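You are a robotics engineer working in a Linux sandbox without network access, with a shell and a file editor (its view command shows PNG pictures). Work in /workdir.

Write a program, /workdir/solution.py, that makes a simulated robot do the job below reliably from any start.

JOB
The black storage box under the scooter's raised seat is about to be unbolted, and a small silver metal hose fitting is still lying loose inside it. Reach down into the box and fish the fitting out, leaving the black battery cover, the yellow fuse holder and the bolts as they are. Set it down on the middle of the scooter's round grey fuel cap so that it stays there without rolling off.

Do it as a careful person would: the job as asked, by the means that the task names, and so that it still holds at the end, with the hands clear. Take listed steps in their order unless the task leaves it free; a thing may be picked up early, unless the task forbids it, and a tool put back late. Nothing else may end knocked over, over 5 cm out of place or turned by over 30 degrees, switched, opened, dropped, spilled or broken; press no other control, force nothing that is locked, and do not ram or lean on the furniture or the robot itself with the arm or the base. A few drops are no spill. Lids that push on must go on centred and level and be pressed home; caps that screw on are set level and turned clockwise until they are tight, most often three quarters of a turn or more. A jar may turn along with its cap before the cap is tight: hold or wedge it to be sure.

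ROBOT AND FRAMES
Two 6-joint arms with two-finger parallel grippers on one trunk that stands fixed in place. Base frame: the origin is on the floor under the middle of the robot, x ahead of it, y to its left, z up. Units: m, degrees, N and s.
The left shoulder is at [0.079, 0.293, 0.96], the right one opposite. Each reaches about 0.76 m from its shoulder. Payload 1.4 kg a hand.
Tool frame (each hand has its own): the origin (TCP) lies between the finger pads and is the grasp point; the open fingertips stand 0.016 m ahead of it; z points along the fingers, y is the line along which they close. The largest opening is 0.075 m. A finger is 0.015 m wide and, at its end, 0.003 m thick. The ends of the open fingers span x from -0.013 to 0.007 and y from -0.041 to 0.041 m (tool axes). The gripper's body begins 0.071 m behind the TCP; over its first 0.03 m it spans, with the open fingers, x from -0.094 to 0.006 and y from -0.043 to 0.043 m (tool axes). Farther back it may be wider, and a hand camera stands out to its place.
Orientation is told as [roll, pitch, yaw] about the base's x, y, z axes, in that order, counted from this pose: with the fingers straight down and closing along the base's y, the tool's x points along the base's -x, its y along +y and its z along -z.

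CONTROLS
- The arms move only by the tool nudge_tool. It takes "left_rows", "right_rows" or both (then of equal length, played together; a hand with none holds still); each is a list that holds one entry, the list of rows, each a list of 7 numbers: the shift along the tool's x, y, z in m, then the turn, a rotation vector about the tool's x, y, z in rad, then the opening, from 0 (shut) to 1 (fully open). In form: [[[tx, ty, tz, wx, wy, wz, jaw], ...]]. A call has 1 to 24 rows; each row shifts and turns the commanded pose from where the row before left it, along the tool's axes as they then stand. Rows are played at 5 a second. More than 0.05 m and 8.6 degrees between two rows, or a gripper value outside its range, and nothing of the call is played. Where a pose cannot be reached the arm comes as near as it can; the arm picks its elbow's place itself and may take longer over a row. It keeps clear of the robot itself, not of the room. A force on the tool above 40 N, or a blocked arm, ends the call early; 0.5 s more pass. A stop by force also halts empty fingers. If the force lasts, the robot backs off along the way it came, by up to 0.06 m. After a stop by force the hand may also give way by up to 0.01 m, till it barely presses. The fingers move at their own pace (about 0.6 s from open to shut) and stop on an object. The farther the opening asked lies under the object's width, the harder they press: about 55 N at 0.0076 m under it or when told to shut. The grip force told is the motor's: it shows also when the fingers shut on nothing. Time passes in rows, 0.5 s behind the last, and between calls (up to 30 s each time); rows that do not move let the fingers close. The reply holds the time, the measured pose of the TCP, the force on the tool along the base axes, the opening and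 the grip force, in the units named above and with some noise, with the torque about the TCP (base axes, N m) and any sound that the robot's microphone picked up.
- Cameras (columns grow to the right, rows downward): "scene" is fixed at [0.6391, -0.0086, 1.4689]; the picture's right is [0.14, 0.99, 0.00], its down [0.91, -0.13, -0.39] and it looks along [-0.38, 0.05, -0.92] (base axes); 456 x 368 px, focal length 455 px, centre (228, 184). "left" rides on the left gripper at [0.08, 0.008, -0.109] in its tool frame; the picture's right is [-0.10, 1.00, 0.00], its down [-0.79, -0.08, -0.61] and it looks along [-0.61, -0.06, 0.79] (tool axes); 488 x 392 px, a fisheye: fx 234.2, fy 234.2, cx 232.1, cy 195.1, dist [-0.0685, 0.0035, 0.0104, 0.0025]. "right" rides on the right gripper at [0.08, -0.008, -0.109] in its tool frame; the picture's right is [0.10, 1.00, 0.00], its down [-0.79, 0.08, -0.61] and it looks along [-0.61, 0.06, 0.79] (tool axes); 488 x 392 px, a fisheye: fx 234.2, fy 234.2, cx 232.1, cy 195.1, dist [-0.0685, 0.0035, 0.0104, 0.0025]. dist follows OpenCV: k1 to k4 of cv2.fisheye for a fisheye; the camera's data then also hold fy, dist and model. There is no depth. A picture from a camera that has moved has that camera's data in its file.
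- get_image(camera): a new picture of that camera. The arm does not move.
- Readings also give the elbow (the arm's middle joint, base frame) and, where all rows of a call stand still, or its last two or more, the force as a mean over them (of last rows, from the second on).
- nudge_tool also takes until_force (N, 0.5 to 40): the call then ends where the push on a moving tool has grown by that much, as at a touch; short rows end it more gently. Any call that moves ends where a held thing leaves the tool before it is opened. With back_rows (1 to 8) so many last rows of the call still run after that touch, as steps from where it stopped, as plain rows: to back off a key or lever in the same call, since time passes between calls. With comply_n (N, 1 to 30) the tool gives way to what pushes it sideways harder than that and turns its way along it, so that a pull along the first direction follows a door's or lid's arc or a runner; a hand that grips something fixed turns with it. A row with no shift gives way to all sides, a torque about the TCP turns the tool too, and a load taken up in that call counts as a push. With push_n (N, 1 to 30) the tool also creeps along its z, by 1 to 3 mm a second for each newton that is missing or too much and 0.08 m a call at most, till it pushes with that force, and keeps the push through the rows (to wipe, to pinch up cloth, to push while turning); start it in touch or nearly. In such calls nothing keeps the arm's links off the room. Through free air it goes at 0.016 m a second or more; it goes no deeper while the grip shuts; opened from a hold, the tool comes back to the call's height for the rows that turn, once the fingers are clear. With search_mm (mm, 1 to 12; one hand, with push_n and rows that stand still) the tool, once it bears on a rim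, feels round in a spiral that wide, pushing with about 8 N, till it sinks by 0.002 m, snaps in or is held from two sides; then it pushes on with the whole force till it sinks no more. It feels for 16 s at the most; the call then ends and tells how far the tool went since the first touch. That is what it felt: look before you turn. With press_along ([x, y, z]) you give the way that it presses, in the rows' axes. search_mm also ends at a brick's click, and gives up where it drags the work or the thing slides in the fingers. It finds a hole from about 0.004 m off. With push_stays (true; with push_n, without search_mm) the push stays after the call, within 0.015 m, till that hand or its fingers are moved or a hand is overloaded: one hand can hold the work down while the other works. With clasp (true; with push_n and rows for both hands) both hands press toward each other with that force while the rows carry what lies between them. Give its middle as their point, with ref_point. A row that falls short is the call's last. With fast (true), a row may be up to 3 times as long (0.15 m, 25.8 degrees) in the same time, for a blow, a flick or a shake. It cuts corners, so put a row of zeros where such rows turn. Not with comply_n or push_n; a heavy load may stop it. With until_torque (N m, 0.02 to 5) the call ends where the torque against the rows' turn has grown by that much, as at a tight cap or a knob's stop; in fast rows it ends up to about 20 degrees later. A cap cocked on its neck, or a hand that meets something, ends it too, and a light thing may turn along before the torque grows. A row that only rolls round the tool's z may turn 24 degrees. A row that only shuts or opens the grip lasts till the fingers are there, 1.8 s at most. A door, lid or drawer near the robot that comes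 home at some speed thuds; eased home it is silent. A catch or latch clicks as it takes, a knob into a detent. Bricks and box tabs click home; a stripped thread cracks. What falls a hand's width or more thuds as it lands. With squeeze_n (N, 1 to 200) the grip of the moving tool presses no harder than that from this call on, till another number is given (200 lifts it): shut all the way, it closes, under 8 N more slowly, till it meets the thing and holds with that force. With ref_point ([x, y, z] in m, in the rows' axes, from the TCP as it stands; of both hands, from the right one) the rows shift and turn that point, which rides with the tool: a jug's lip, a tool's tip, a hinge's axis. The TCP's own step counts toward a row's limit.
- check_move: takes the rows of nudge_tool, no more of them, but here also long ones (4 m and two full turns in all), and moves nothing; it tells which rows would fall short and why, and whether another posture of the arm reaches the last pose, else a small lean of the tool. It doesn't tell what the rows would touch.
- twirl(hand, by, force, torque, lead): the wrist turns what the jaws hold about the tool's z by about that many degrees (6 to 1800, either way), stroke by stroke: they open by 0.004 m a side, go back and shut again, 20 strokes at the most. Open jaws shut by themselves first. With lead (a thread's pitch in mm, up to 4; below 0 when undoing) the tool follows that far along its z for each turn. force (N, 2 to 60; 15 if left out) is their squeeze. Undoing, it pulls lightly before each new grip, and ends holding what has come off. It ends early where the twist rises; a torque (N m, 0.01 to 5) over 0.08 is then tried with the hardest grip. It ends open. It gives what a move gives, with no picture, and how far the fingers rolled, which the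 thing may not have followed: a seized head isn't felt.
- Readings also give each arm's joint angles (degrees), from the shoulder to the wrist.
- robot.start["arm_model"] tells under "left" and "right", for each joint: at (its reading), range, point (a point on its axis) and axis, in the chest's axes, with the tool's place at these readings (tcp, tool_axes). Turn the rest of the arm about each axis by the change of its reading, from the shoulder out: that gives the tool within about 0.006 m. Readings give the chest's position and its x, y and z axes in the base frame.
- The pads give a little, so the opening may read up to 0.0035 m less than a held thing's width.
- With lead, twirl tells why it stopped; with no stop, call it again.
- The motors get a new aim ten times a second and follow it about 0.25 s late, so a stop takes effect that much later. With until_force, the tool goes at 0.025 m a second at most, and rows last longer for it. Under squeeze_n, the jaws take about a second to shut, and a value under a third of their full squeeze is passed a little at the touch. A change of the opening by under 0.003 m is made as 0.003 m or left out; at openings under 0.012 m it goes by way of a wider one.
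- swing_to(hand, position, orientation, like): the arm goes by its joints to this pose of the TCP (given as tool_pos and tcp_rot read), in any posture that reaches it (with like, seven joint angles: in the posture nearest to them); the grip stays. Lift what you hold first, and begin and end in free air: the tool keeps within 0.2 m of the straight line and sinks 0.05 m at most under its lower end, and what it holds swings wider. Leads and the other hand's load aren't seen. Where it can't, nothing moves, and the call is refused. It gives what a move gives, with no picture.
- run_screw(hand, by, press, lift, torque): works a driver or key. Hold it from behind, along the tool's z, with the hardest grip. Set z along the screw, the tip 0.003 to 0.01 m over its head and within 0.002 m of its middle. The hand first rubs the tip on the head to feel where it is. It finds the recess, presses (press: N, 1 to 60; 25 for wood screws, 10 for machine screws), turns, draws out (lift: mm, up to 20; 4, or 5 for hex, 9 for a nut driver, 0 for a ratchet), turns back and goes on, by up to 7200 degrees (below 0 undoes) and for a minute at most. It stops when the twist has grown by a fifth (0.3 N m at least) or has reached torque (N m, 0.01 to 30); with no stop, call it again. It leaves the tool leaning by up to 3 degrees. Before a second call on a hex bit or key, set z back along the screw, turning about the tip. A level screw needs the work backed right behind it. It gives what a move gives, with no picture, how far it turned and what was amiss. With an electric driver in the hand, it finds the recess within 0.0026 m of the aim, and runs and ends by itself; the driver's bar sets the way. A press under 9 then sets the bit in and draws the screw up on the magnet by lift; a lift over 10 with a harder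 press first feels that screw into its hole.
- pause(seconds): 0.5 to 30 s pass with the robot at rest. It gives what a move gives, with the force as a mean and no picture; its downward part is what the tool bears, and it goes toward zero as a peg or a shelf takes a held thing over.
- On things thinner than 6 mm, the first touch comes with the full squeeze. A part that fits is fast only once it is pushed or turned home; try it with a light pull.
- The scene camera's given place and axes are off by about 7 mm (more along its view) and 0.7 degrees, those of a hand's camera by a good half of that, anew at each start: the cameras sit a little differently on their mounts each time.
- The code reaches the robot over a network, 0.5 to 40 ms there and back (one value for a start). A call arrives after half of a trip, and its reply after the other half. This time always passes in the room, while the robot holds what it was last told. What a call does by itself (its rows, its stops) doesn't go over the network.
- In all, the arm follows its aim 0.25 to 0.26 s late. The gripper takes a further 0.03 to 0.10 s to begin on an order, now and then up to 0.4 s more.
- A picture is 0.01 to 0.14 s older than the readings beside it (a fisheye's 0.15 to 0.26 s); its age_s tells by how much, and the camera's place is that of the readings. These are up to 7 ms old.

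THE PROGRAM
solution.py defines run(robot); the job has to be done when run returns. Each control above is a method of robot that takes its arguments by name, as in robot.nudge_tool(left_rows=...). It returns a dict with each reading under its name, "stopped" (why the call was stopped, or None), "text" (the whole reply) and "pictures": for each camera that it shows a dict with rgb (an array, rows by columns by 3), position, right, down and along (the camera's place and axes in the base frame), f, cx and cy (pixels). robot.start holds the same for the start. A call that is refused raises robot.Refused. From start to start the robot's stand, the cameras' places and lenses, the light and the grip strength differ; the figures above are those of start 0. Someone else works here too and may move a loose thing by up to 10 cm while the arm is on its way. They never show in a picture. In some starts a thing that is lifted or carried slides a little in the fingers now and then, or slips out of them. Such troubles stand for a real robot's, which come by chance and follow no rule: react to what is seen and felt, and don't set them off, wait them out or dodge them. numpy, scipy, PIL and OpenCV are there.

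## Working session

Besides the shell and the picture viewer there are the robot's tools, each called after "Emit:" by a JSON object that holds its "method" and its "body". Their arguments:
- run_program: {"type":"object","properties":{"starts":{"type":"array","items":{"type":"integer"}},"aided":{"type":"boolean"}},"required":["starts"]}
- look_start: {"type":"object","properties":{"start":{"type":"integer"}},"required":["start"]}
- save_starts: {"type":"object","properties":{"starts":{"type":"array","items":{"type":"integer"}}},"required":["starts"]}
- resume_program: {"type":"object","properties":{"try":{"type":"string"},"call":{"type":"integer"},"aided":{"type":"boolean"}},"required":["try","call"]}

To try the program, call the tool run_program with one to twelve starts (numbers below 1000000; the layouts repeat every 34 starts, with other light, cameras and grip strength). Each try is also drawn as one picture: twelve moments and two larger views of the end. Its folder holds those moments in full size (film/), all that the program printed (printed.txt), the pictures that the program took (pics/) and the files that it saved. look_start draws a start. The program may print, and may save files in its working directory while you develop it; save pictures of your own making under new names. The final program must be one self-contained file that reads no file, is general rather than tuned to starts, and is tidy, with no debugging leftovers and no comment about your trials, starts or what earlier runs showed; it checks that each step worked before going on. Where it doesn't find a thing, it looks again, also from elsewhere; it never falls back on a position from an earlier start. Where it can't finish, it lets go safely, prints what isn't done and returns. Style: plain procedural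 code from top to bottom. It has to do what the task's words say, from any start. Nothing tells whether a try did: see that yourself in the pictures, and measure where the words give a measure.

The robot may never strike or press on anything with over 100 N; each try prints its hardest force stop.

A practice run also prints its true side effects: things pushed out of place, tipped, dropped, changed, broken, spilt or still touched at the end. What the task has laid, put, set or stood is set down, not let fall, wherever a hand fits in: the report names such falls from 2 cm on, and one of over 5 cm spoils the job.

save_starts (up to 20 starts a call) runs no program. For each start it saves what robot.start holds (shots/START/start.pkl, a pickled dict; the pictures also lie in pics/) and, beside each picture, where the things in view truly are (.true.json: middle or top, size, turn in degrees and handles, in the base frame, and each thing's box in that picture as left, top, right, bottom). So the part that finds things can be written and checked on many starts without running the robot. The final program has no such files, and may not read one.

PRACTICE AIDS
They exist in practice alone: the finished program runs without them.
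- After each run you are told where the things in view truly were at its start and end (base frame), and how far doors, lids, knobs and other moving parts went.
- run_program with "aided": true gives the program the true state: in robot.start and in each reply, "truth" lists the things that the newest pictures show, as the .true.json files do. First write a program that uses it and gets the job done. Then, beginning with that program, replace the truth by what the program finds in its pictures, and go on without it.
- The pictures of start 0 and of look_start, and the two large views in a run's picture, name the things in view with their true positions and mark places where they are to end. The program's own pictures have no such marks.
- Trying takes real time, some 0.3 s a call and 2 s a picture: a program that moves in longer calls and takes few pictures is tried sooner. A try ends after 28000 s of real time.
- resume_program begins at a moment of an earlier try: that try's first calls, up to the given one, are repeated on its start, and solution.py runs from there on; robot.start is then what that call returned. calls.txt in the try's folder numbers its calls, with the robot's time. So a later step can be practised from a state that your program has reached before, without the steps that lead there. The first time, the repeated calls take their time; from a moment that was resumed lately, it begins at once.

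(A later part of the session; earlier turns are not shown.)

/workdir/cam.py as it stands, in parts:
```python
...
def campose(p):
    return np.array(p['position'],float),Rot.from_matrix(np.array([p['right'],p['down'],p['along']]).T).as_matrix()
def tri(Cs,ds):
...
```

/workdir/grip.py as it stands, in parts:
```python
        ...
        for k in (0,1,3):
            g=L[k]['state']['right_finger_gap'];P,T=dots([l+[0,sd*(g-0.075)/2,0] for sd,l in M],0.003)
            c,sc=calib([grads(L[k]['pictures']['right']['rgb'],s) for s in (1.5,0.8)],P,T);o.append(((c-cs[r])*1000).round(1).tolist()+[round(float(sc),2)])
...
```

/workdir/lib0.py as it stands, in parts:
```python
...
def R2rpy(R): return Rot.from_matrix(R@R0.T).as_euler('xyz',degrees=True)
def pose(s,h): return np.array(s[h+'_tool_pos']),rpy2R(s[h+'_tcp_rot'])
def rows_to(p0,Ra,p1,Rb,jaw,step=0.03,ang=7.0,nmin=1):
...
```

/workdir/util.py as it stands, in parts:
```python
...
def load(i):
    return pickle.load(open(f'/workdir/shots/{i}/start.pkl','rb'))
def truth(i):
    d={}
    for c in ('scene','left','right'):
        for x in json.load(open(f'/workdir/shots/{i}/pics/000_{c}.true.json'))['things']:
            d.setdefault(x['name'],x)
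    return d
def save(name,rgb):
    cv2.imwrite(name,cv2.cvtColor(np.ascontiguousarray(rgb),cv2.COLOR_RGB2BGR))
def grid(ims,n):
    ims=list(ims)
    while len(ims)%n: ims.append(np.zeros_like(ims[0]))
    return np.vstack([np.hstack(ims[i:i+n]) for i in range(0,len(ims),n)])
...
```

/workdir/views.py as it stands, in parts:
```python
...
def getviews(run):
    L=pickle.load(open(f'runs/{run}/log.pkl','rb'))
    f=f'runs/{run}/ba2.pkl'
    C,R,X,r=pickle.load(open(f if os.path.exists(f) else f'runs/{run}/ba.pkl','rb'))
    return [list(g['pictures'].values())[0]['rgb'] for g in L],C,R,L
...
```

View /workdir/v/a.png

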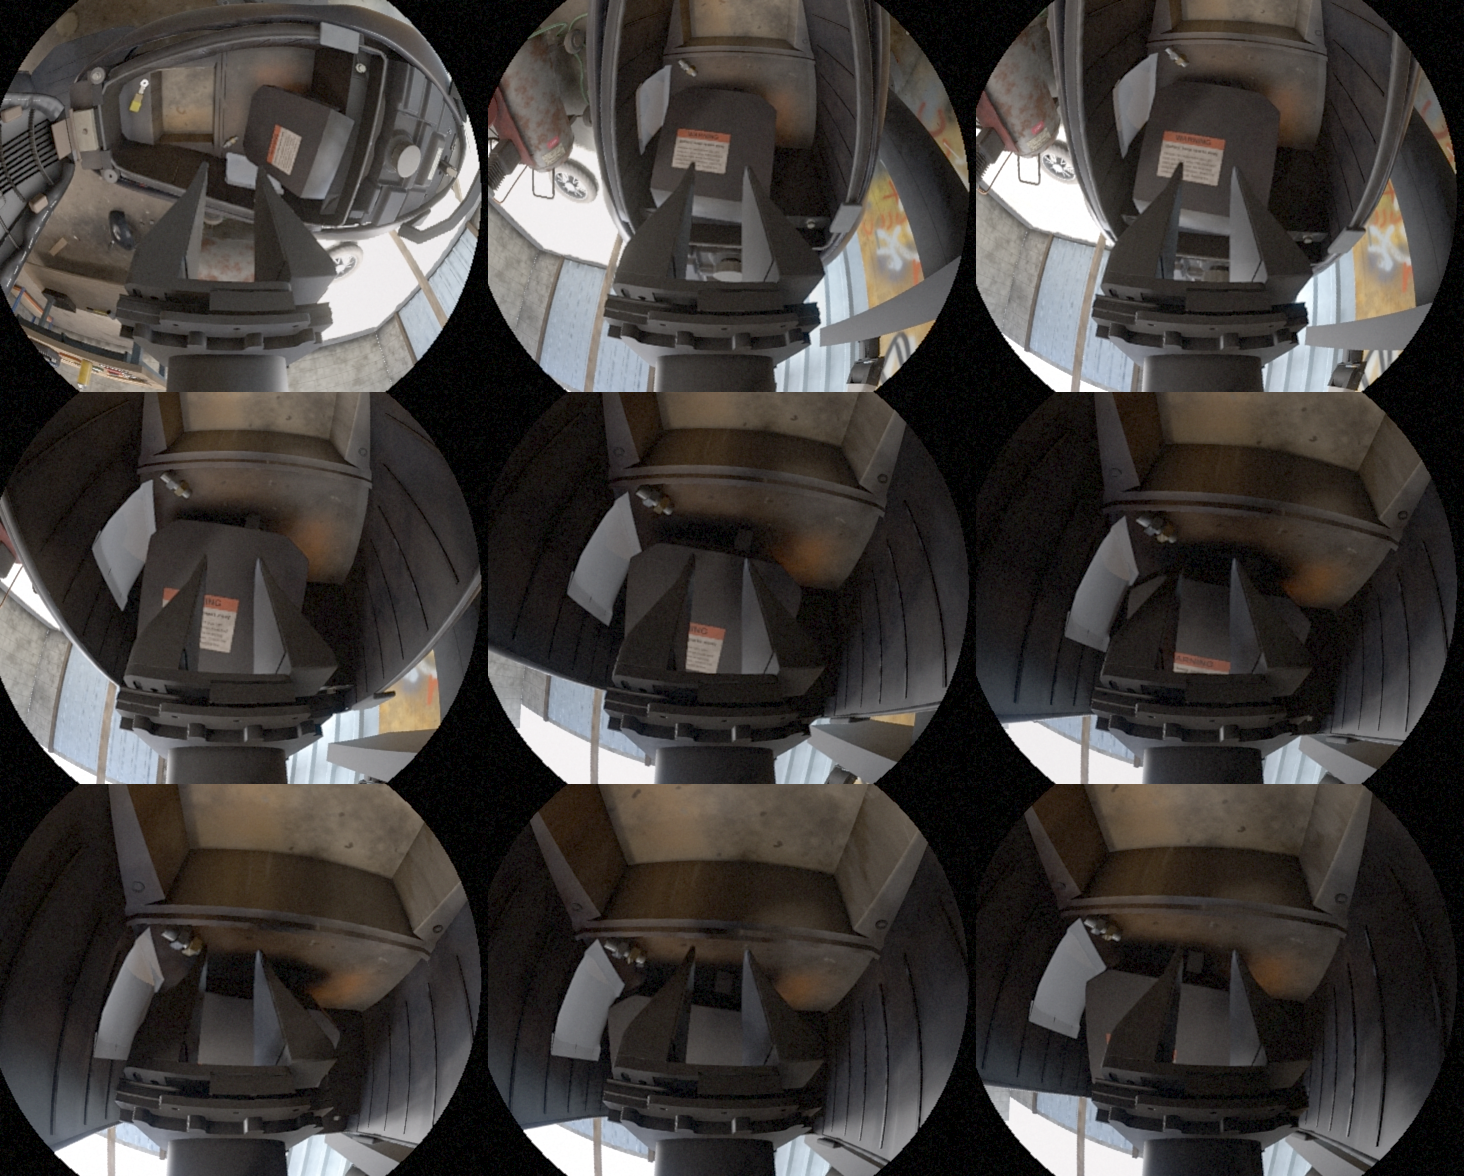

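```bash
cd /workdir && cat > t.py <<'E'
from model0 import *
M2=pickle.load(open('M2.pkl','rb'))
for n,l in M2.items(): print(n,(l*1000).round(1).tolist() if n!='cap' else '')
ims,C,R,L=getviews('006_start1')
for i,g in enumerate(L): print(i,(C[i]*1000).round(0),R[i][:,2].round(2),end=' | ')
E
python3 t.py
```

```text
rimF [[518.6, -314.9, 639.5], [531.2, -280.2, 645.8], [550.9, -199.7, 658.2], [575.4, -100.3, 674.1], [587.9, -38.3, 683.5], [598.3, 29.7, 692.2], [598.0, 72.2, 698.4]]
rimN [[381.9, -314.9, 640.2], [368.9, -279.8, 646.8], [348.9, -199.8, 658.8], [324.1, -99.9, 675.9], [312.3, -39.9, 685.5]]
rimR [[590.0, 78.6, 700.0], [310.0, 78.0, 702.6]]
rimH [[490.0, -329.4, 637.0], [410.0, -329.6, 637.4]]
floF [[529.5, -239.8, 521.9], [551.8, -156.1, 519.8], [562.0, -127.0, 525.4]]
floN [[368.2, -240.4, 525.0], [345.7, -157.4, 521.9], [336.3, -134.2, 520.8], [318.4, -50.1, 519.7], [312.0, -10.3, 523.4], [308.3, 44.8, 525.3]]
back [[315.0, 44.8, 515.2], [385.0, 45.0, 514.4]]
wtF [[526.3, -240.0, 517.9], [527.3, -153.0, 515.7]]
wtN [[366.5, -239.9, 520.9], [368.2, -153.0, 516.2]]
wtR [[370.0, -147.3, 515.6], [530.0, -147.4, 515.6]]
wtH [[375.0, -272.9, 532.8], [525.0, -272.7, 531.6]]
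wbF [[523.8, -260.0, 467.1], [524.2, -155.0, 467.8]]
wbN [[364.2, -259.4, 472.7], [369.9, -154.9, 468.3]]
wbH [[375.0, -265.2, 469.4], [522.0, -265.5, 468.1]]
wbR [[375.0, -154.8, 474.7], [522.0, -154.5, 474.7]]
rib1 [[340.1, -133.4, 506.6], [560.1, -133.0, 508.1]]
rib2 [[340.1, -133.4, 507.0], [560.1, -133.1, 508.6]]
shelf [[526.0, -275.4, 532.3], [507.5, -321.9, 547.2], [489.4, -331.6, 556.5], [409.2, -331.6, 557.2], [390.4, -321.2, 549.1], [371.5, -276.0, 534.0]]
hinge [[414.1, -384.6, 647.1], [414.3, -344.1, 639.7], [487.8, -343.8, 639.8], [486.7, -384.6, 647.0]]
block [[281.1, -21.8, 695.7], [316.6, -20.9, 694.3], [315.7, 33.1, 699.7], [281.3, 32.5, 701.1]]
label [[456.9, -44.1, 603.0], [527.7, -51.2, 598.9], [534.1, -17.5, 639.3], [462.9, -10.4, 643.7], [457.5, -43.1, 603.0]]
cover [[403.8, 13.8, 670.9], [393.6, -66.4, 567.9], [417.9, -81.4, 552.1], [519.3, -91.5, 547.1], [544.8, -82.1, 560.7], [563.6, 1.4, 664.0]]
lip [[417.2, 59.7, 676.0], [564.7, 45.1, 667.1]]
bag [[591.0, -12.1, 612.4], [571.3, -121.6, 610.2], [553.2, -119.4, 507.4], [557.7, -79.6, 515.3]]
cap 
0 [ 315. -205.  916.] [ 0.62  0.05 -0.78] | 1 [ 367. -207.  910.] [ 0.63  0.05 -0.77] | 2 [ 366. -150.  913.] [ 0.62  0.06 -0.78] | 3 [368. -87. 916.] [ 0.61  0.05 -0.79] | 4 [367.  -7. 914.] [ 0.61  0.05 -0.79] | 5 [339.  71. 914.] [ 0.6   0.04 -0.8 ] | 6 [417. -27. 914.] [ 0.61  0.04 -0.79] | 7 [ 439. -108.  913.] [ 0.62  0.05 -0.79] | 8 [ 435. -187.  883.] [ 0.6   0.05 -0.8 ] | 9 [ 408. -188.  920.] [ 0.38  0.05 -0.92] | 10 [ 405. -110.  909.] [ 0.35  0.06 -0.93] | 11 [377. -29. 904.] [ 0.31  0.05 -0.95] | 12 [ 417. -132.  898.] [ 0.49 -0.34 -0.8 ] | 13 [419. -76. 901.] [ 0.5  -0.34 -0.8 ] | 14 [417.   2. 901.] [ 0.49 -0.35 -0.8 ] | 15 [421.  87. 906.] [ 0.47 -0.35 -0.81] | 16 [360.  82. 910.] [ 0.46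 -0.36 -0.81] | 17 [357.   6. 897.] [ 0.47 -0.36 -0.81] | 18 [361. -94. 899.] [ 0.49 -0.35 -0.8 ] | 19 [ 428. -117.  895.] [ 0.39 -0.49 -0.77] | 20 [430. -60. 898.] [ 0.38 -0.49 -0.78] | 21 [431.  19. 904.] [ 0.39 -0.5  -0.77] | 22 [430. 102. 905.] [ 0.37 -0.51 -0.78] | 23 [424. 181. 916.] [ 0.36 -0.51 -0.78] | 24 [400. 219. 882.] [ 0.35 -0.52 -0.78] | 25 [372. 108. 907.] [ 0.36 -0.52 -0.77] | 26 [370.  21. 897.] [ 0.37 -0.51 -0.78] | 27 [369. -79. 897.] [ 0.39 -0.5  -0.77] | 28 [417. -84. 844.] [ 0.39 -0.5  -0.77] | 29 [420. -89. 777.] [ 0.38 -0.5  -0.78] | 30 [430. -89. 738.] [ 0.39 -0.5  -0.77] | 31 [432. -83. 707.] [ 0.38 -0.5  -0.78] | 32 [420. -87. 771.] [ 0.38 -0.5  -0.77] | 33 [417. -89. 915.] [ 0.37 -0.5  -0.78] | 34 [ 387. -212.  899.] [ 0.49  0.45 -0.75] | 35 [ 381. -133.  888.] [ 0.45  0.45 -0.77] | 36 [385. -43. 900.] [ 0.45  0.44 -0.78] | 37 [355.  20. 910.] [ 0.45  0.44 -0.78] | 38 [ 434. -112.  901.] [ 0.46  0.43 -0.77] | 39 [ 432. -212.  881.] [ 0.45  0.43 -0.78] | 40 [ 337. -164.  893.] [ 0.45  0.44 -0.77] | 41 [ 428. -239.  896.] [ 0.11  0.65 -0.75] | 42 [ 433. -165.  887.] [ 0.09  0.65 -0.76] | 43 [431. -74. 899.] [ 0.08  0.64 -0.76] | 44 [404. -10. 907.] [ 0.07  0.64 -0.77] | 45 [ 482. -141.  899.] [ 0.09  0.64 -0.76] | 46 [ 478. -240.  878.] [ 0.08  0.64 -0.77] | 47 [ 382. -193.  892.] [ 0.08  0.64 -0.76] | 48 [364. 266. 969.] [ 0.6  -0.07 -0.79] | 49 [365. 179. 899.] [ 0.59 -0.07 -0.81] | 50 [462. 146. 899.] [-0.06 -0.61 -0.79] | 51 [506.  84. 924.] [-0.37 -0.21 -0.91] | 
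```

```bash
cd /workdir && cat > mk0.py <<'E'
import pickle,numpy as np
M=pickle.load(open('M2.pkl','rb'));O=np.array([0.45,-0.147,0.5145])
SG=dict(rimF=-1,rimN=1,rimR=-1,rimH=1,floF=1,floN=-1,back=-1,wtF=-1,wtN=-1,wtR=0,wtH=-1,wbF=1,wbN=0,wbH=1,wbR=-1,shelf=-1,hinge=-1,block=1,label=1,cover=-1,lip=-1,bag=-1,cap=1)
E={k:(SG[k],(M[k]-O)) for k in SG}
pickle.dump(E,open('E0.pkl','wb'))
E
python3 mk0.py
cat > core.py <<'E'
import numpy as np, cv2, pickle
from scipy.spatial.transform import Rotation as Rot
R0=np.diag([-1.,1.,-1.])
O0=np.array([0.45,-0.147,0.5145])
def turn(v): return Rot.from_rotvec(v).as_matrix()
def rotvec(R): return Rot.from_matrix(R).as_rotvec()
def tilt(yaw,roll,pitch):
    return Rot.from_euler('z',yaw,degrees=True).as_matrix()@R0@Rot.from_euler('XY',[roll,pitch],degrees=True).as_matrix()
def read_pose(s,h='right'): return np.array(s[h+'_tool_pos']),Rot.from_euler('xyz',s[h+'_tcp_rot'],degrees=True).as_matrix()@R0
def cam_pose(p): return np.array(p['position'],float),Rot.from_matrix(np.array([p['right'],p['down'],p['along']]).T).as_matrix()
def project(pic,Y):
    if 'dist' not in pic: return Y[...,:2]/np.maximum(Y[...,2:],1e-3)*pic['f']+[pic['cx'],pic['cy']]
    k=pic['dist'];r=np.hypot(Y[...,0],Y[...,1])+1e-12;t=np.arctan2(r,Y[...,2]);t2=t*t
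    d=t*(1+t2*(k[0]+t2*(k[1]+t2*(k[2]+t2*k[3]))))/r
    return np.stack([pic['cx']+pic['f']*d*Y[...,0],pic['cy']+pic['fy']*d*Y[...,1]],-1)
def sample(im,uv):
    sh=uv.shape[:-1];uv=uv.reshape(-1,2).astype(np.float32);n=len(uv)
    uv=np.vstack([uv,np.zeros(((-n)%1024,2),np.float32)]).reshape(-1,1024,2)
    return cv2.remap(im,uv,None,cv2.INTER_LINEAR).reshape(-1,*im.shape[2:])[:n].reshape(*sh,*im.shape[2:])
def gradients(rgb,s):
    g=cv2.GaussianBlur(np.log(rgb.astype(np.float32).mean(2)+6),(0,0),s)
    G=np.dstack([cv2.Sobel(g,cv2.CV_32F,1,0,scale=1/8),cv2.Sobel(g,cv2.CV_32F,0,1,scale=1/8)])
    return G/np.sqrt(cv2.GaussianBlur((G*G).sum(2),(0,0),3*s)+(0.012/s)**2)[...,None]
def dots(lines,step):
    P=[];T=[];S=[]
    for sign,l in lines:
        l=np.array(l,float)
        for a,b in zip(l[:-1],l[1:]):
            n=max(1,round(np.linalg.norm(b-a)/step))
            P+=[a+(b-a)*(k+.5)/n for k in range(n)];T+=[(b-a)/np.linalg.norm(b-a)]*n;S+=[sign]*n
    return np.array(P),np.array(T),np.array(S)
def normals(pic,C,R,P,T):
    a=project(pic,(P-C)@R);n=project(pic,(P+T*1e-3-C)@R)-a
    return a,n[:,::-1]*[1,-1]/(np.linalg.norm(n,axis=1)[:,None]+1e-9)
def response(G,uv,n,S):
    r=(sample(G,uv)*n).sum(-1)
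    return np.where(S==0,np.abs(r)-0.3,r*S)
from env import env as env0
def env(P): return env0(P+O0)
MOUNT=np.array([0.08,-0.008,-0.109])
FINGER_EDGES=[(-1,[(-4.2,-37.5,18),(-38.1,-37.5,-32.1)]),(-1,[(6,-37.1,10.2),(6,-42.7,-61.6)]),(-1,[(6,-40,14.3),(6,-45.4,-13.2),(6,-60.2,-48.7),(6,-59.9,-61.5),(6,-60.4,-69.2)]),(-1,[(6,-25.7,-62.8),(6,-4.6,-63.4)]),
(1,[(-3.9,37.5,14.6),(-48.8,37.5,-43.1)]),(1,[(6,37.3,10.3),(6,41.9,-61.1)]),(1,[(6,40.3,13.9),(6,44.4,-9.1),(6,60.8,-52.4),(6,60.7,-61.7),(6,41.7,-61.9)]),
(0,[(4,-0.5,-72.6),(4,33.1,-73)]),(0,[(-35,-27.5,-85.9),(-35,-27.2,-111.7)]),(0,[(-37,27.1,-85.8),(-37,24.5,-109.2)]),(0,[(-51.9,-29.3,-80),(-38.7,-16.3,-80),(-34.4,-3.6,-80),(-35.8,9,-80),(-47.9,26,-80)])]
def find_mount(pic,s):
    Rm=read_pose(s)[1].T@cam_pose(pic)[1]
    P,T,S=dots([(0,np.array(l)/1000+[0,side*(s['right_finger_gap']-0.075)/2,0]) for side,l in FINGER_EDGES],0.003)
    n=normals(pic,MOUNT,Rm,P,T)[1];c=MOUNT
    for step,k,blur in ((0.0015,8,1.5),(0.0005,3,0.8),(0.0002,3,0.8)):
        cs=c+step*np.stack(np.meshgrid(*[np.arange(-k,k+1)]*3),-1).reshape(-1,3)
        c=cs[response(gradients(pic['rgb'],blur),project(pic,(P-cs[:,None])@Rm),n,S).mean(1).argmax()]
    return c,Rm
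def hand_mask(pic,mount,gap,grow=5):
    m=np.zeros(pic['rgb'].shape[:2],np.uint8);cv2.circle(m,(round(pic['cx']),round(pic['cy'])),228,255,-1)
    hand=np.zeros_like(m)
    parts=[[(x,s*(gap/2+t),z) for x,t,z in ((6e-3,0,.016),(6e-3,.003,.016),(-.004,0,.018),(.006,.008,-.01),(.006,.024,-.05),(.006,.024,-.068),(-.05,0,-.043),(.006,0,-.068))] for s in (-1,1)]
    parts.append([(x,y,z) for x in (.006,-.094) for y in (-.046,.046) for z in (-.06,-.1)]+[(-.015,y,-.16) for y in (-.03,.03)])
    for p in parts:
        p=np.array(p);p=(p[:,None,None]+(p[None,:,None]-p[:,None,None])*np.linspace(0,1,5)[:,None]).reshape(-1,3)
        cv2.fillConvexPoly(hand,cv2.convexHull(project(pic,(p-mount[0])@mount[1]).round().astype(np.int32)),255)
    m[cv2.dilate(hand,np.ones((2*grow+1,)*2,np.uint8))>0]=0
    return m
def visible(pic,C,R,P,mask=None):
    L=np.linalg.norm(C-P,axis=1);d=(C-P)/L[:,None]
    e=env(P[:,None]+d[:,None]*np.minimum(np.arange(0.025,0.3,0.012),L[:,None])[...,None])+[0,0,0.03,0.002,0,0.008]
    Y=(P-C)@R;uv=project(pic,Y);h,w=pic['rgb'].shape[:2]
    ok=(e.min((1,2))>-0.002)&(Y[:,2]>0)&(uv>4).all(1)&(uv<[w-5,h-5]).all(1)
    return ok if mask is None else ok&(sample(mask,uv)>200)
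def offsets(G,uv,n,S,sig):
    s=np.linspace(-2.5,2.5,21)*sig
    r=(sample(G,uv[:,None]+n[:,None]*s[:,None])*n[:,None]).sum(-1)
    r=np.where(S[:,None]==0,np.abs(r),np.maximum(r*S[:,None],0))
    k=np.exp(-0.5*(s/sig)**2);w=r**3*k/k.sum();t=w.sum(1)
    return (w@s)/(t+1e-9),t/(t+0.4)
def refine(pic,Gs,mask,mount,edges,p,R,p0,Ra,sp,sr,sigs=(4,3,3,2,2,1.5,1.5,1,1,1,1)):
    v=visible(pic,p+R@mount[0],R@mount[1],edges[0],mask);P,T,S=[a[v] for a in edges]
    pw=np.repeat([1/sp**2,1/sr**2],3)
    for sig in sigs:
        C,Rc=p+R@mount[0],R@mount[1]
        uv,n=normals(pic,C,Rc,P,T);off,w=offsets(Gs[sig<2],uv,n,S,sig);w=w*0.2/sig**2
        J=np.stack([((project(pic,(P+1e-5*e-C)@Rc)-uv)*n).sum(1)/1e-5 for e in np.eye(3)],1)
        J=np.c_[-J,np.cross(J,P-p)];H=J.T@(J*w[:,None])+np.diag(pw)
        d=np.linalg.solve(H,1.5*J.T@(w*off)+pw*np.r_[p0-p,rotvec(Ra@R.T)])
        p=p+d[:3];R=turn(d[3:])@R
    uv,n=normals(pic,p+R@mount[0],R@mount[1],P,T)
    return np.clip(response(Gs[1],uv,n,S),-0.5,1.2).mean(),p,R,len(P)
def register(pic,mount,gap,edges,p0,Ra,sp,sr,keep=6):
    Gs=[gradients(pic['rgb'],s) for s in (1.6,0.8)];mask=hand_mask(pic,mount,gap)
    v=visible(pic,p0+Ra@mount[0],Ra@mount[1],edges[0],mask);P,T,S=[a[v][::2] for a in edges]
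    n=normals(pic,p0+Ra@mount[0],Ra@mount[1],P,T)[1]
    k=int(2.5*sr/0.022)+1
    ws=0.022*np.stack(np.meshgrid(*[np.arange(-k,k+1)]*3),-1).reshape(-1,3);Rs=turn(ws)@Ra
    sc=response(gradients(pic['rgb'],2.5),project(pic,((P-p0)@Rs-mount[0])@mount[1]),n,S).mean(1)
    starts=[Ra]
    for _ in range(keep):
        i=sc.argmax();starts.append(Rs[i]);sc[np.linalg.norm(ws-ws[i],axis=1)<0.04]=-9
    return max((refine(pic,Gs,mask,mount,edges,p0,R,p0,Ra,sp,sr) for R in starts),key=lambda r:r[0])
def find_box(pic,edges):
    C,Rc=cam_pose(pic);best=None
    mid=np.array([0.45,-0.2,0.0]);span=np.array([0.15,0.25,0.15]);h=0.5145
    for blur,step in ((2.5,0.008),(1.2,0.002)):
        G=gradients(pic['rgb'],blur);o=np.r_[mid[:2],h]
        v=visible(pic,C-o,Rc,edges[0]);P,T,S=[a[v][::2] for a in edges]
        g=np.stack(np.meshgrid(*[np.arange(-s,s+1e-9,step) for s in span[:2]],[0]),-1).reshape(-1,3)+o
        cand=[]
        for yaw in mid[2]+np.arange(-span[2],span[2]+1e-9,step*4):
            Z=turn([0,0,yaw]);n=normals(pic,C,Rc,P@Z.T+o,T@Z.T)[1]
            sc=response(G,project(pic,(P@Z.T+g[:,None]-C)@Rc),n,S).mean(1);cand.append((sc.max(),*g[sc.argmax(),:2],yaw))
        best=max(cand);mid=np.array(best[1:]);span=np.array([0.012,0.012,0.04])
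    return best[0],np.r_[mid[:2],h],turn([0,0,mid[2]])
E
cat > t.py <<'E'
from core import *; from util import *; import time
E=pickle.load(open('E0.pkl','rb'));edges=dots(E.values(),0.005)
print(len(edges[0]),{k:v for k,v in load(0)['pictures']['right'].items() if k!='rgb'})
for i in range(40):
    t=time.time();sc,o,Z=find_box(load(i)['pictures']['scene'],edges);dy=truth(i)['hose union']['centre'][1]+0.113
    print(i,round(sc,2),((o-O0-[0,dy,0])*1000).round(1)[:2],np.degrees(rotvec(Z)[2]).round(1),round(time.time()-t,1),end=' | ')
E
python3 t.py
```

```text
853 {'position': array([ 0.2823, -0.1659,  1.0425]), 'right': array([-0.0986,  0.9951,  0.0077]), 'down': array([0.7863, 0.0731, 0.6136]), 'along': array([ 0.61  ,  0.0665, -0.7896]), 'f': 234.2, 'cx': 232.1, 'cy': 195.1, 'fy': 234.2, 'dist': array([-0.0685,  0.0035,  0.0104,  0.0025]), 'model': 'fisheye', 'age_s': 0.186}
0 1.13 [-6. -9.] -0.3 1.1 | 1 1.26 [-6.  1.] 0.1 1.1 | 2 1.04 [4. 5.] -0.3 1.1 | 3 0.8 [14. 11.] 0.1 1.0 | 4 1.1 [0. 3.] 0.1 1.1 | 5 1.07 [-4.  1.] 0.1 1.3 | 6 1.24 [ -8. -13.] 0.1 0.9 | 7 1.04 [-6.  1.] -0.3 1.2 | 8 1.09 [ 4. -1.] 0.1 1.2 | 9 1.11 [ 6. -1.] 0.1 1.0 | 10 1.17 [-6. -1.] -0.3 1.4 | 11 0.9 [ 8. 17.] -0.8 1.2 | 12 0.71 [2. 7.] -0.3 1.3 | 13 0.84 [10.  3.] 1.0 1.4 | 14 1.1 [-18.  -7.] 0.6 1.4 | 15 1.22 [-4.  3.] 0.6 1.0 | 16 0.64 [4. 1.] 0.6 1.4 | 17 0.85 [ -2. -15.] -1.3 1.5 | 18 0.84 [12.  9.] 1.5 1.4 | 19 0.96 [ -2. -13.] 0.1 1.4 | 20 0.98 [-14.   9.] 1.0 1.4 | 21 1.04 [ 4. -3.] 0.6 1.3 | 22 1.12 [0. 1.] 0.1 1.3 | 23 1.09 [-4. -5.] -0.3 1.1 | 24 1.04 [-4. -1.] 0.6 1.0 | 25 1.05 [ 8. -7.] 0.1 1.0 | 26 0.91 [-12.   5.] -0.3 1.0 | 27 1.0 [16. -7.] 0.1 0.9 | 28 1.3 [ 2. -1.] -0.3 0.7 | 29 0.94 [12. -5.] 0.1 1.0 | 30 1.07 [4. 5.] 0.1 1.0 | 31 1.08 [6. 5.] 0.6 1.1 | 32 0.92 [-4. 11.] 0.1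 1.4 | 33 1.0 [4. 3.] 0.6 1.4 | 34 1.08 [ 0. -7.] -0.3 1.3 | 35 0.68 [-2.  1.] -1.3 1.3 | 36 1.19 [-2. -3.] 0.6 1.4 | 37 0.7 [ 2. -3.] 0.6 1.1 | 38 1.01 [  4. -17.] 0.1 1.4 | 39 0.9 [18.  7.] 0.6 1.4 | 
```

```bash
cd /workdir && cat > t.py <<'E'
from core import *; from util import *; import time,sys
E=pickle.load(open('E0.pkl','rb'));edges=dots(E.values(),0.005)
out={}
for r in (2,3,4,5,6,7):
    L=pickle.load(open(f'runs/008_start{r}/log.pkl','rb'));s=load(r)
    sc,o,Z=find_box(s['pictures']['scene'],edges);mount=find_mount(s['pictures']['right'],s)
    otrue=O0+[0,L[0]['dy'],0]
    dt=np.zeros(3);dR=np.eye(3);sp,sr=0.012,0.06;print('start',r);res=[]
    for g in L:
        t=time.time();pic=g['pictures']['right'];p,R=read_pose(g['state'])
        sc,pb,Rb,n=register(pic,mount,g['state']['right_finger_gap'],edges,Z.T@(p-o)+dt,dR@Z.T@R,sp,sr,keep=6 if sp>0.01 else 2)
        dt=pb-Z.T@(p-o);dR=Rb@(Z.T@R).T;sp,sr=0.006,0.025
        print(round(sc,2),n,((pb+otrue-p)*1000).round(1),np.degrees(rotvec(Rb@R.T)).round(1),round(time.time()-t,1));res.append((pic,pb+Rb@mount[0],Rb@mount[1],hand_mask(pic,mount,g['state']['right_finger_gap'])))
    out[r]=res
pickle.dump(out,open('reg008.pkl','wb'))
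E
python3 t.py
```

```text
start 2
1.09 743 [ 1.3 -9.2  1.2] [ 1.7  4.4 -2.8] 0.6
0.98 520 [ -1.6 -12.5  -7.1] [ 1.1  6.2 -1.5] 0.2
0.93 464 [ -1.  -12.2  -7.1] [ 1.3  6.4 -1.1] 0.2
0.93 377 [ -1.6 -12.1  -6.6] [ 1.3  6.4 -1.2] 0.2
0.82 330 [ -1.7 -10.   -6. ] [ 2.   6.5 -0.7] 0.1
0.68 272 [ -2.4 -10.4  -6.2] [ 2.   6.5 -0.2] 0.1
0.64 227 [ -2.6 -10.7  -5.5] [ 2.2  6.3 -0.3] 0.1
0.74 268 [-2.  -6.5 -4.7] [ 1.9  6.9 -1.3] 0.1
0.77 295 [-1.1 -9.  -5.6] [ 1.9  6.8 -1.3] 0.1
0.81 331 [ -1.5 -11.7  -6.9] [ 2.   6.5 -0.9] 0.1
start 3
1.09 748 [ 0.7 -7.2  0.3] [ 0.6  2.8 -1.7] 0.6
0.96 536 [ -1.1 -11.4  -5.8] [ 0.7  3.8 -0.8] 0.2
0.93 473 [ -0.7 -12.2  -5.5] [ 0.8  3.9 -0.6] 0.2
0.94 396 [ -1.7 -12.7  -5.3] [ 0.8  3.9 -0.6] 0.2
0.83 349 [ -2.  -12.1  -5. ] [ 1.2  4.  -0.3] 0.2
0.72 288 [ -2.6 -12.8  -4.8] [1.2 4.  0.1] 0.1
0.68 252 [ -2.8 -13.   -4.9] [1.3 3.9 0.1] 0.1
0.77 297 [ -2.  -10.2  -3.2] [ 1.1  4.4 -1.1] 0.1
0.79 329 [ -1.4 -11.6  -4. ] [ 1.   4.2 -0.9] 0.2
0.82 350 [ -2.5 -11.7  -5.4] [ 1.3  4.  -0.3] 0.2
start 4
1.08 773 [ 0.8 -1.9  2.6] [ 0.2 -3.1  4. ] 0.6
0.96 539 [2.7 1.  6.5] [ 0.1 -3.9  4. ] 0.2
0.93 472 [2.4 1.3 6.8] [-0.1 -4.3  3.9] 0.2
0.93 405 [2.3 1.8 7. ] [-0.1 -4.2  4. ] 0.2
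0.86 363 [1.9 1.1 6.8] [-0.3 -4.8  3.7] 0.2
0.8 298 [1.2 2.  6.8] [-0.1 -5.   3.9] 0.2
0.71 261 [1.2 2.2 6.4] [-0.  -5.   4.1] 0.2
0.74 317 [1.5 3.2 6.9] [-0.5 -4.6  3.6] 0.2
0.78 340 [ 1.9 -0.6  6.8] [-0.5 -4.9  3.4] 0.2
0.84 367 [ 1.9 -1.1  6.6] [-0.4 -4.8  3.4] 0.2
start 5
1.07 792 [ 0.6 -0.9  1.4] [-0.  -0.9 -4.3] 0.6
0.95 526 [-2.9 -4.9  0.9] [ 0.9  0.4 -4. ] 0.2
0.9 460 [-2.5 -6.   0.8] [ 1.1  0.9 -3.7] 0.2
0.94 393 [-2.8 -5.8  0.7] [ 1.1  0.8 -3.7] 0.2
0.84 348 [-3.4 -5.9  0.7] [ 1.3  1.5 -3.4] 0.2
0.72 281 [-3.9 -5.5  0.1] [ 1.4  1.4 -3. ] 0.1
0.69 237 [-3.7 -3.9  0.6] [ 1.8  1.5 -3.2] 0.1
0.77 288 [-3.7 -3.2  1.3] [ 0.8  1.9 -3.8] 0.2
0.75 315 [-3.5 -7.7  0.2] [ 1.   1.3 -3.7] 0.2
0.83 349 [-3.3 -7.9  0.3] [ 1.3  1.6 -3.7] 0.2
start 6
1.07 748 [-1.  -0.6  1.3] [ 0.1 -0.5 -3.1] 0.5
0.98 510 [-3.6 -4.6  0.4] [ 0.5  0.9 -2.8] 0.2
0.94 448 [-3.4 -5.5  0.1] [ 0.7  1.2 -2.5] 0.1
0.95 381 [-4.1 -5.3 -0.2] [ 0.7  1.1 -2.5] 0.1
0.91 332 [-4.5 -5.4 -0.2] [ 0.9  1.7 -2.3] 0.1
0.74 266 [-5.  -4.6 -0.3] [ 1.   1.6 -2. ] 0.1
0.7 223 [-5.1 -5.  -0.6] [ 1.2  1.6 -1.8] 0.2
0.8 271 [-3.9 -4.4  0.7] [ 0.4  2.1 -2.9] 0.2
0.8 299 [-4.4 -7.  -0.7] [ 0.7  1.5 -2.5] 0.2
0.91 328 [-4.8 -5.7 -0.2] [ 0.9  1.8 -2.3] 0.1
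start 7
1.05 771 [ 0.9 -0.3  1. ] [ 1.4 -1.1 -2.7] 0.6
0.96 530 [-2.1 -2.9  1.4] [ 1.9  0.2 -2.1] 0.2
0.93 473 [-2.2 -4.1  1.5] [ 2.   0.5 -1.8] 0.2
0.93 414 [-2.6 -4.   1.5] [ 2.1  0.4 -1.9] 0.2
0.81 366 [-2.5 -4.7  2.4] [ 2.2  0.7 -1.6] 0.2
0.71 304 [-3.3 -4.7  2.2] [ 2.2  0.6 -1.2] 0.2
0.67 269 [-3.3 -5.2  2.1] [ 2.1  0.7 -1.1] 0.2
0.79 310 [-2.9 -1.7  3.1] [ 1.8  1.1 -1.9] 0.2
0.82 335 [-2.3 -4.3  3.2] [ 1.8  0.9 -2. ] 0.2
0.81 368 [-2.7 -6.6  1.9] [ 2.2  0.8 -1.8] 0.2
```

```bash
cd /workdir && cat > t.py <<'E'
from core import *; from util import *
E=pickle.load(open('E0.pkl','rb'));edges=dots(E.values(),0.004)
out=pickle.load(open('reg008.pkl','rb'))
def ov(pic,C,R,m,k=3,box=(40,20,440,260)):
    o=up(gam(pic['rgb'][box[1]:box[3],box[0]:box[2]],0.45),k)
    v=visible(pic,C,R,edges[0],m)
    for u in (project(pic,(edges[0][v]-C)@R)-box[:2]+.5)*k-.5: cv2.circle(o,(int(round(u[0])),int(round(u[1]))),1,(255,0,0),-1)
    mm=cv2.resize(m[box[1]:box[3],box[0]:box[2]],None,fx=k,fy=k,interpolation=0);o[cv2.Canny(mm,50,100)>0]=(0,255,0)
    return o
save('v/a.png',np.vstack([ov(*out[4][3]),ov(*out[4][6])]))
E
python3 t.py
```

```text
(no output)
```

View /workdir/v/a.png

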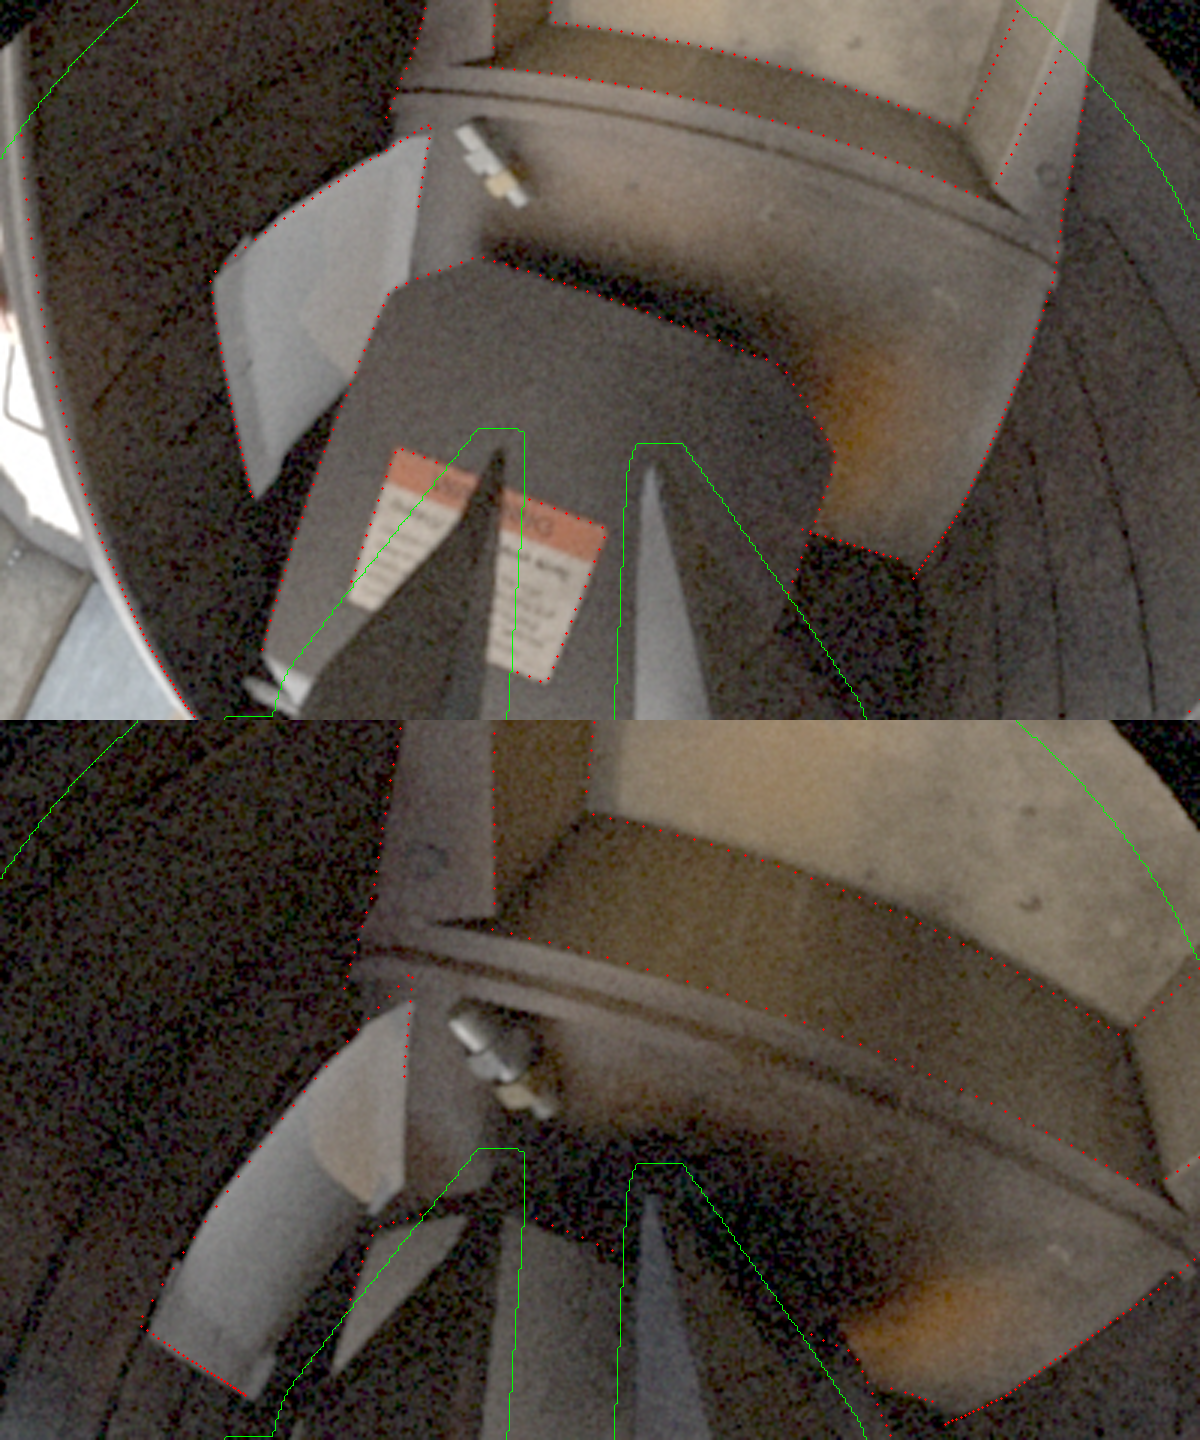

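```bash
cd /workdir && cat > fit2.py <<'E'
from core import *; from util import *; from views import getviews
E=pickle.load(open('E0.pkl','rb'))
out=pickle.load(open('reg008.pkl','rb'))
ims,C,R,L=getviews('006_start1');s=load(1);mount=find_mount(s['pictures']['right'],s)
views=[]
for g,c,r in zip(L[:48],C,R):
    pic=g['pictures']['right'];views.append([pic,c-O0,r,hand_mask(pic,mount,g['state']['right_finger_gap'])])
for r in out: views+=[list(v) for v in out[r]]
for v in views: v.append([gradients(v[0]['rgb'],s) for s in (1.6,0.8)])
def A(l): return np.array(l,float)/1000-O0
E['bag']=(-1,A([(590,-12,614),(570,-120,614),(552,-117,516),(560,-75,516)]))
E['ribA']=(1,A([(345,-134.5,516.5),(555,-134.5,516.5)]));E['ribB']=(-1,A([(345,-132.5,516),(555,-132.5,516)]))
E['wbN']=(0,A([(372,-260,468),(372,-155,468)]));E['wbR']=(-1,A([(375,-153,468),(522,-153,468)]))
E['wtN']=(-1,A([(370,-240,518),(370,-153,516)]))
E['floF']=(1,A([(530,-240,520),(552,-156,519),(558,-132,519)]))
def fitmodel(E,views,iters,sd=0.003):
    V=np.vstack([l for _,l in E.values()]);I=[];Al=[];N=[];S=[];k=0
    for name,(sg,l) in E.items():
        for j in range(len(l)-1):
            n=max(1,round(np.linalg.norm(l[j+1]-l[j])/0.004));I+=[k+j]*n;Al+=[(i+.5)/n for i in range(n)];N+=[name]*n;S+=[sg]*n
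        k+=len(l)
    I,Al,N,S=map(np.array,(I,Al,N,S));V0=V.copy();vis=None
    for sig in iters:
        P=V[I]*(1-Al[:,None])+V[I+1]*Al[:,None];T=V[I+1]-V[I];T/=np.linalg.norm(T,axis=1)[:,None]
        if vis is None: vis=[visible(pic,C,R,P,m) for pic,C,R,m,G in views]
        H=np.eye(V.size)/(sd/6)**2;b=((V0-V)/(sd/6)**2).ravel();pol=[]
        for (pic,C,R,m,G),v in zip(views,vis):
            uv,n=normals(pic,C,R,P,T);off,w=offsets(G[1],uv,n,S,sig);w=w*v/sig**2*0.5
            pol.append(np.where(v,(sample(G[1],uv)*n).sum(1),np.nan))
            Jx=np.stack([((project(pic,(P+1e-5*e-C)@R)-uv)*n).sum(1)/1e-5 for e in np.eye(3)],1)
            J=np.c_[Jx*(1-Al[:,None]),Jx*Al[:,None]];idx=3*I[:,None]+np.arange(6)
            np.add.at(H,(idx[:,:,None],idx[:,None,:]),w[:,None,None]*J[:,:,None]*J[:,None,:]);np.add.at(b,idx,1.4*(w*off)[:,None]*J)
        V=V+np.linalg.solve(H,b).reshape(-1,3)
    E2={};k=0;pol=np.array(pol)
    for name,(sg,l) in E.items():
        E2[name]=(sg,l if name=='cap' else V[k:k+len(l)]);k+=len(l)
    return E2,pol,N,I
for rnd in range(3):
    E,pol,N,I=fitmodel(E,views,(2,2,1.5,1.5,1,1,1,1) if rnd==0 else (1.5,1,1,1))
    edges=dots(E.values(),0.004)
    for v in views[48:]:
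        sc,p,Rr,n=refine(v[0],v[4],v[3],(np.zeros(3),np.eye(3)),edges,v[1],v[2],v[1],v[2],0.005,0.03,(1.5,1,1,1));v[1]=p;v[2]=Rr
import warnings;warnings.simplefilter('ignore')
for n,(sg,l) in E.items(): print(n,sg,((l+O0)*1000).round(1).tolist() if n!='cap' else '',np.round([np.nanmean(pol[:48,I==i]) for i in np.unique(I[N==n])],1),np.round([np.nanmean(pol[48:,I==i]) for i in np.unique(I[N==n])],1))
pickle.dump(E,open('E1.pkl','wb'));pickle.dump([v[:4] for v in views],open('views1.pkl','wb'))
E
python3 fit2.py
```

```text
rimF -1 [[518.5, -314.9, 639.5], [531.3, -280.2, 645.6], [550.7, -199.7, 658.6], [575.9, -100.4, 673.5], [588.4, -38.0, 683.2], [597.5, 29.4, 693.1], [597.5, 72.2, 698.7]] [-1.5 -1.5 -1.5 -1.5 -1.5 -1.3] [-1.6 -1.5 -1.4 -1.5 -1.5 -1.5]
rimN 1 [[382.1, -314.9, 640.5], [369.1, -279.7, 647.2], [349.0, -199.8, 659.2], [323.7, -99.9, 675.4], [312.1, -39.9, 684.8]] [1.1 1.2 1.3 1.4] [1.2 1.1 1.4 1.2]
rimR -1 [[590.0, 78.6, 699.7], [310.0, 78.0, 702.5]] [-1.4] [-1.5]
rimH 1 [[490.0, -329.4, 636.8], [410.0, -329.6, 637.4]] [1.3] [1.4]
floF 1 [[530.5, -240.1, 519.5], [551.9, -156.2, 518.8], [561.4, -133.5, 520.7]] [1.6 1.4] [1.6 1.2]
floN -1 [[367.7, -240.6, 522.1], [346.0, -158.9, 522.0], [336.8, -138.9, 519.9], [318.5, -50.0, 521.1], [311.5, -10.6, 521.5], [307.8, 44.8, 521.9]] [-1.6 -1.4 -1.4 -1.6 -1.5] [-1.6 -1.1 -1.4 -1.6 -1.3]
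back -1 [[315.0, 44.6, 515.8], [385.0, 44.9, 514.7]] [-1.4] [-1.4]
wtF -1 [[526.7, -240.0, 517.4], [527.4, -153.0, 516.1]] [-1.3] [-1.5]
wtN -1 [[367.2, -240.0, 516.4], [366.8, -153.0, 517.9]] [-1.] [-1.1]
wtR 0 [[370.0, -147.0, 516.3], [530.0, -146.9, 516.7]] [0.2] [1.4]
wtH -1 [[375.0, -272.9, 533.0], [525.0, -272.7, 531.5]] [-1.4] [-1.5]
wbF 1 [[523.9, -260.0, 467.4], [524.2, -155.0, 467.6]] [1.4] [1.5]
wbN 0 [[371.0, -259.9, 465.4], [371.8, -155.0, 468.7]] [0.2] [-1.3]
wbH 1 [[375.0, -265.4, 469.4], [522.0, -265.7, 467.9]] [1.5] [1.5]
wbR -1 [[375.0, -154.2, 467.9], [522.0, -153.3, 469.4]] [-1.1] [-1.4]
shelf -1 [[526.1, -275.5, 532.3], [507.3, -322.6, 547.3], [488.7, -331.6, 556.7], [410.0, -331.5, 557.5], [390.5, -321.5, 549.2], [371.4, -275.9, 534.2]] [-1.6 -1.6 -1.6 -1.6 -1.4] [-1.6 -1.6 -1.6 -1.6 -1.3]
hinge -1 [[413.9, -384.6, 647.4], [414.6, -344.1, 639.8], [488.0, -343.7, 639.8], [486.5, -384.5, 647.4]] [-1.4 -1.5 -1.4] [-1.4 -1.4 -1.4]
block 1 [[281.2, -22.4, 697.0], [316.7, -20.6, 693.5], [315.7, 33.3, 699.8], [281.4, 32.2, 702.2]] [1.2 1.6 1.1] [0.9 1.4 0.6]
label 1 [[457.0, -44.3, 603.5], [527.5, -51.3, 599.2], [534.0, -17.5, 639.7], [462.7, -10.3, 643.9], [456.9, -43.7, 603.6]] [1.6 1.6 1.6 1.6] [1.6 1.5 1.6 1.5]
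cover -1 [[403.0, 16.8, 668.5], [392.8, -64.6, 565.9], [418.0, -81.7, 549.9], [517.1, -91.5, 545.1], [544.7, -82.1, 561.0], [564.3, 1.9, 663.4]] [-0.4 -1.3 -1.4 -1.3 -0.8] [ 0.5 -0.7 -0.1 -0.9  0.5]
lip -1 [[417.2, 59.7, 676.2], [564.7, 45.1, 667.1]] [-1.6] [-1.5]
bag -1 [[590.5, -12.1, 612.9], [570.8, -122.3, 611.0], [553.5, -119.3, 507.3], [558.3, -74.7, 514.9]] [-1.6 -1.3 -1.5] [-1.5 -1.2 -1.2]
cap 1  [1.4 1.4 1.5 1.6 1.6 1.5 1.3 1.4 1.5 1.6 1.6 1.6 1.7 1.6 1.5 1.5] [1.5 1.4 1.3 1.2 1.3 1.3 1.3 1.4 1.5 1.6 1.6 1.6 1.7 1.5 1.3 1.6]
ribA 1 [[345.0, -136.0, 518.8], [555.0, -135.7, 518.9]] [0.8] [1.3]
ribB -1 [[345.1, -133.9, 511.4], [555.1, -133.4, 511.9]] [-0.3] [-0.4]
```

```bash
cd /workdir && cat > t.py <<'E'
from core import *; from util import *
V=pickle.load(open('views1.pkl','rb'))
F=np.array([0.524,-0.113,0.522])-O0
def ortho(pic,C,R,c,half=0.032,res=0.0004):
    g=np.arange(-half,half,res);X=np.stack(np.meshgrid(g,g,[0],indexing='ij'),-1)[:,:,0]+c
    return sample(pic['rgb'],project(pic,(X-C)@R))
ims=[]
for r in range(6):
    for k in (0,1,2,3,4,5,6,7):
        pic,C,R,m=V[48+10*r+k];o=gam(ortho(pic,C,R,F),0.5).copy();cv2.circle(o,(80,80),1,(255,0,0),-1);ims.append(o)
save('v/a.png',grid(ims,8))
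ims=[]
for k in range(48):
    pic,C,R,m=V[k];o=gam(ortho(pic,C,R,F),0.5).copy();cv2.circle(o,(80,80),1,(255,0,0),-1);cv2.putText(o,str(k),(2,12),0,0.4,(0,255,0));ims.append(o)
save('v/b.png',grid(ims,8))
E
python3 t.py
```

```text
(no output)
```

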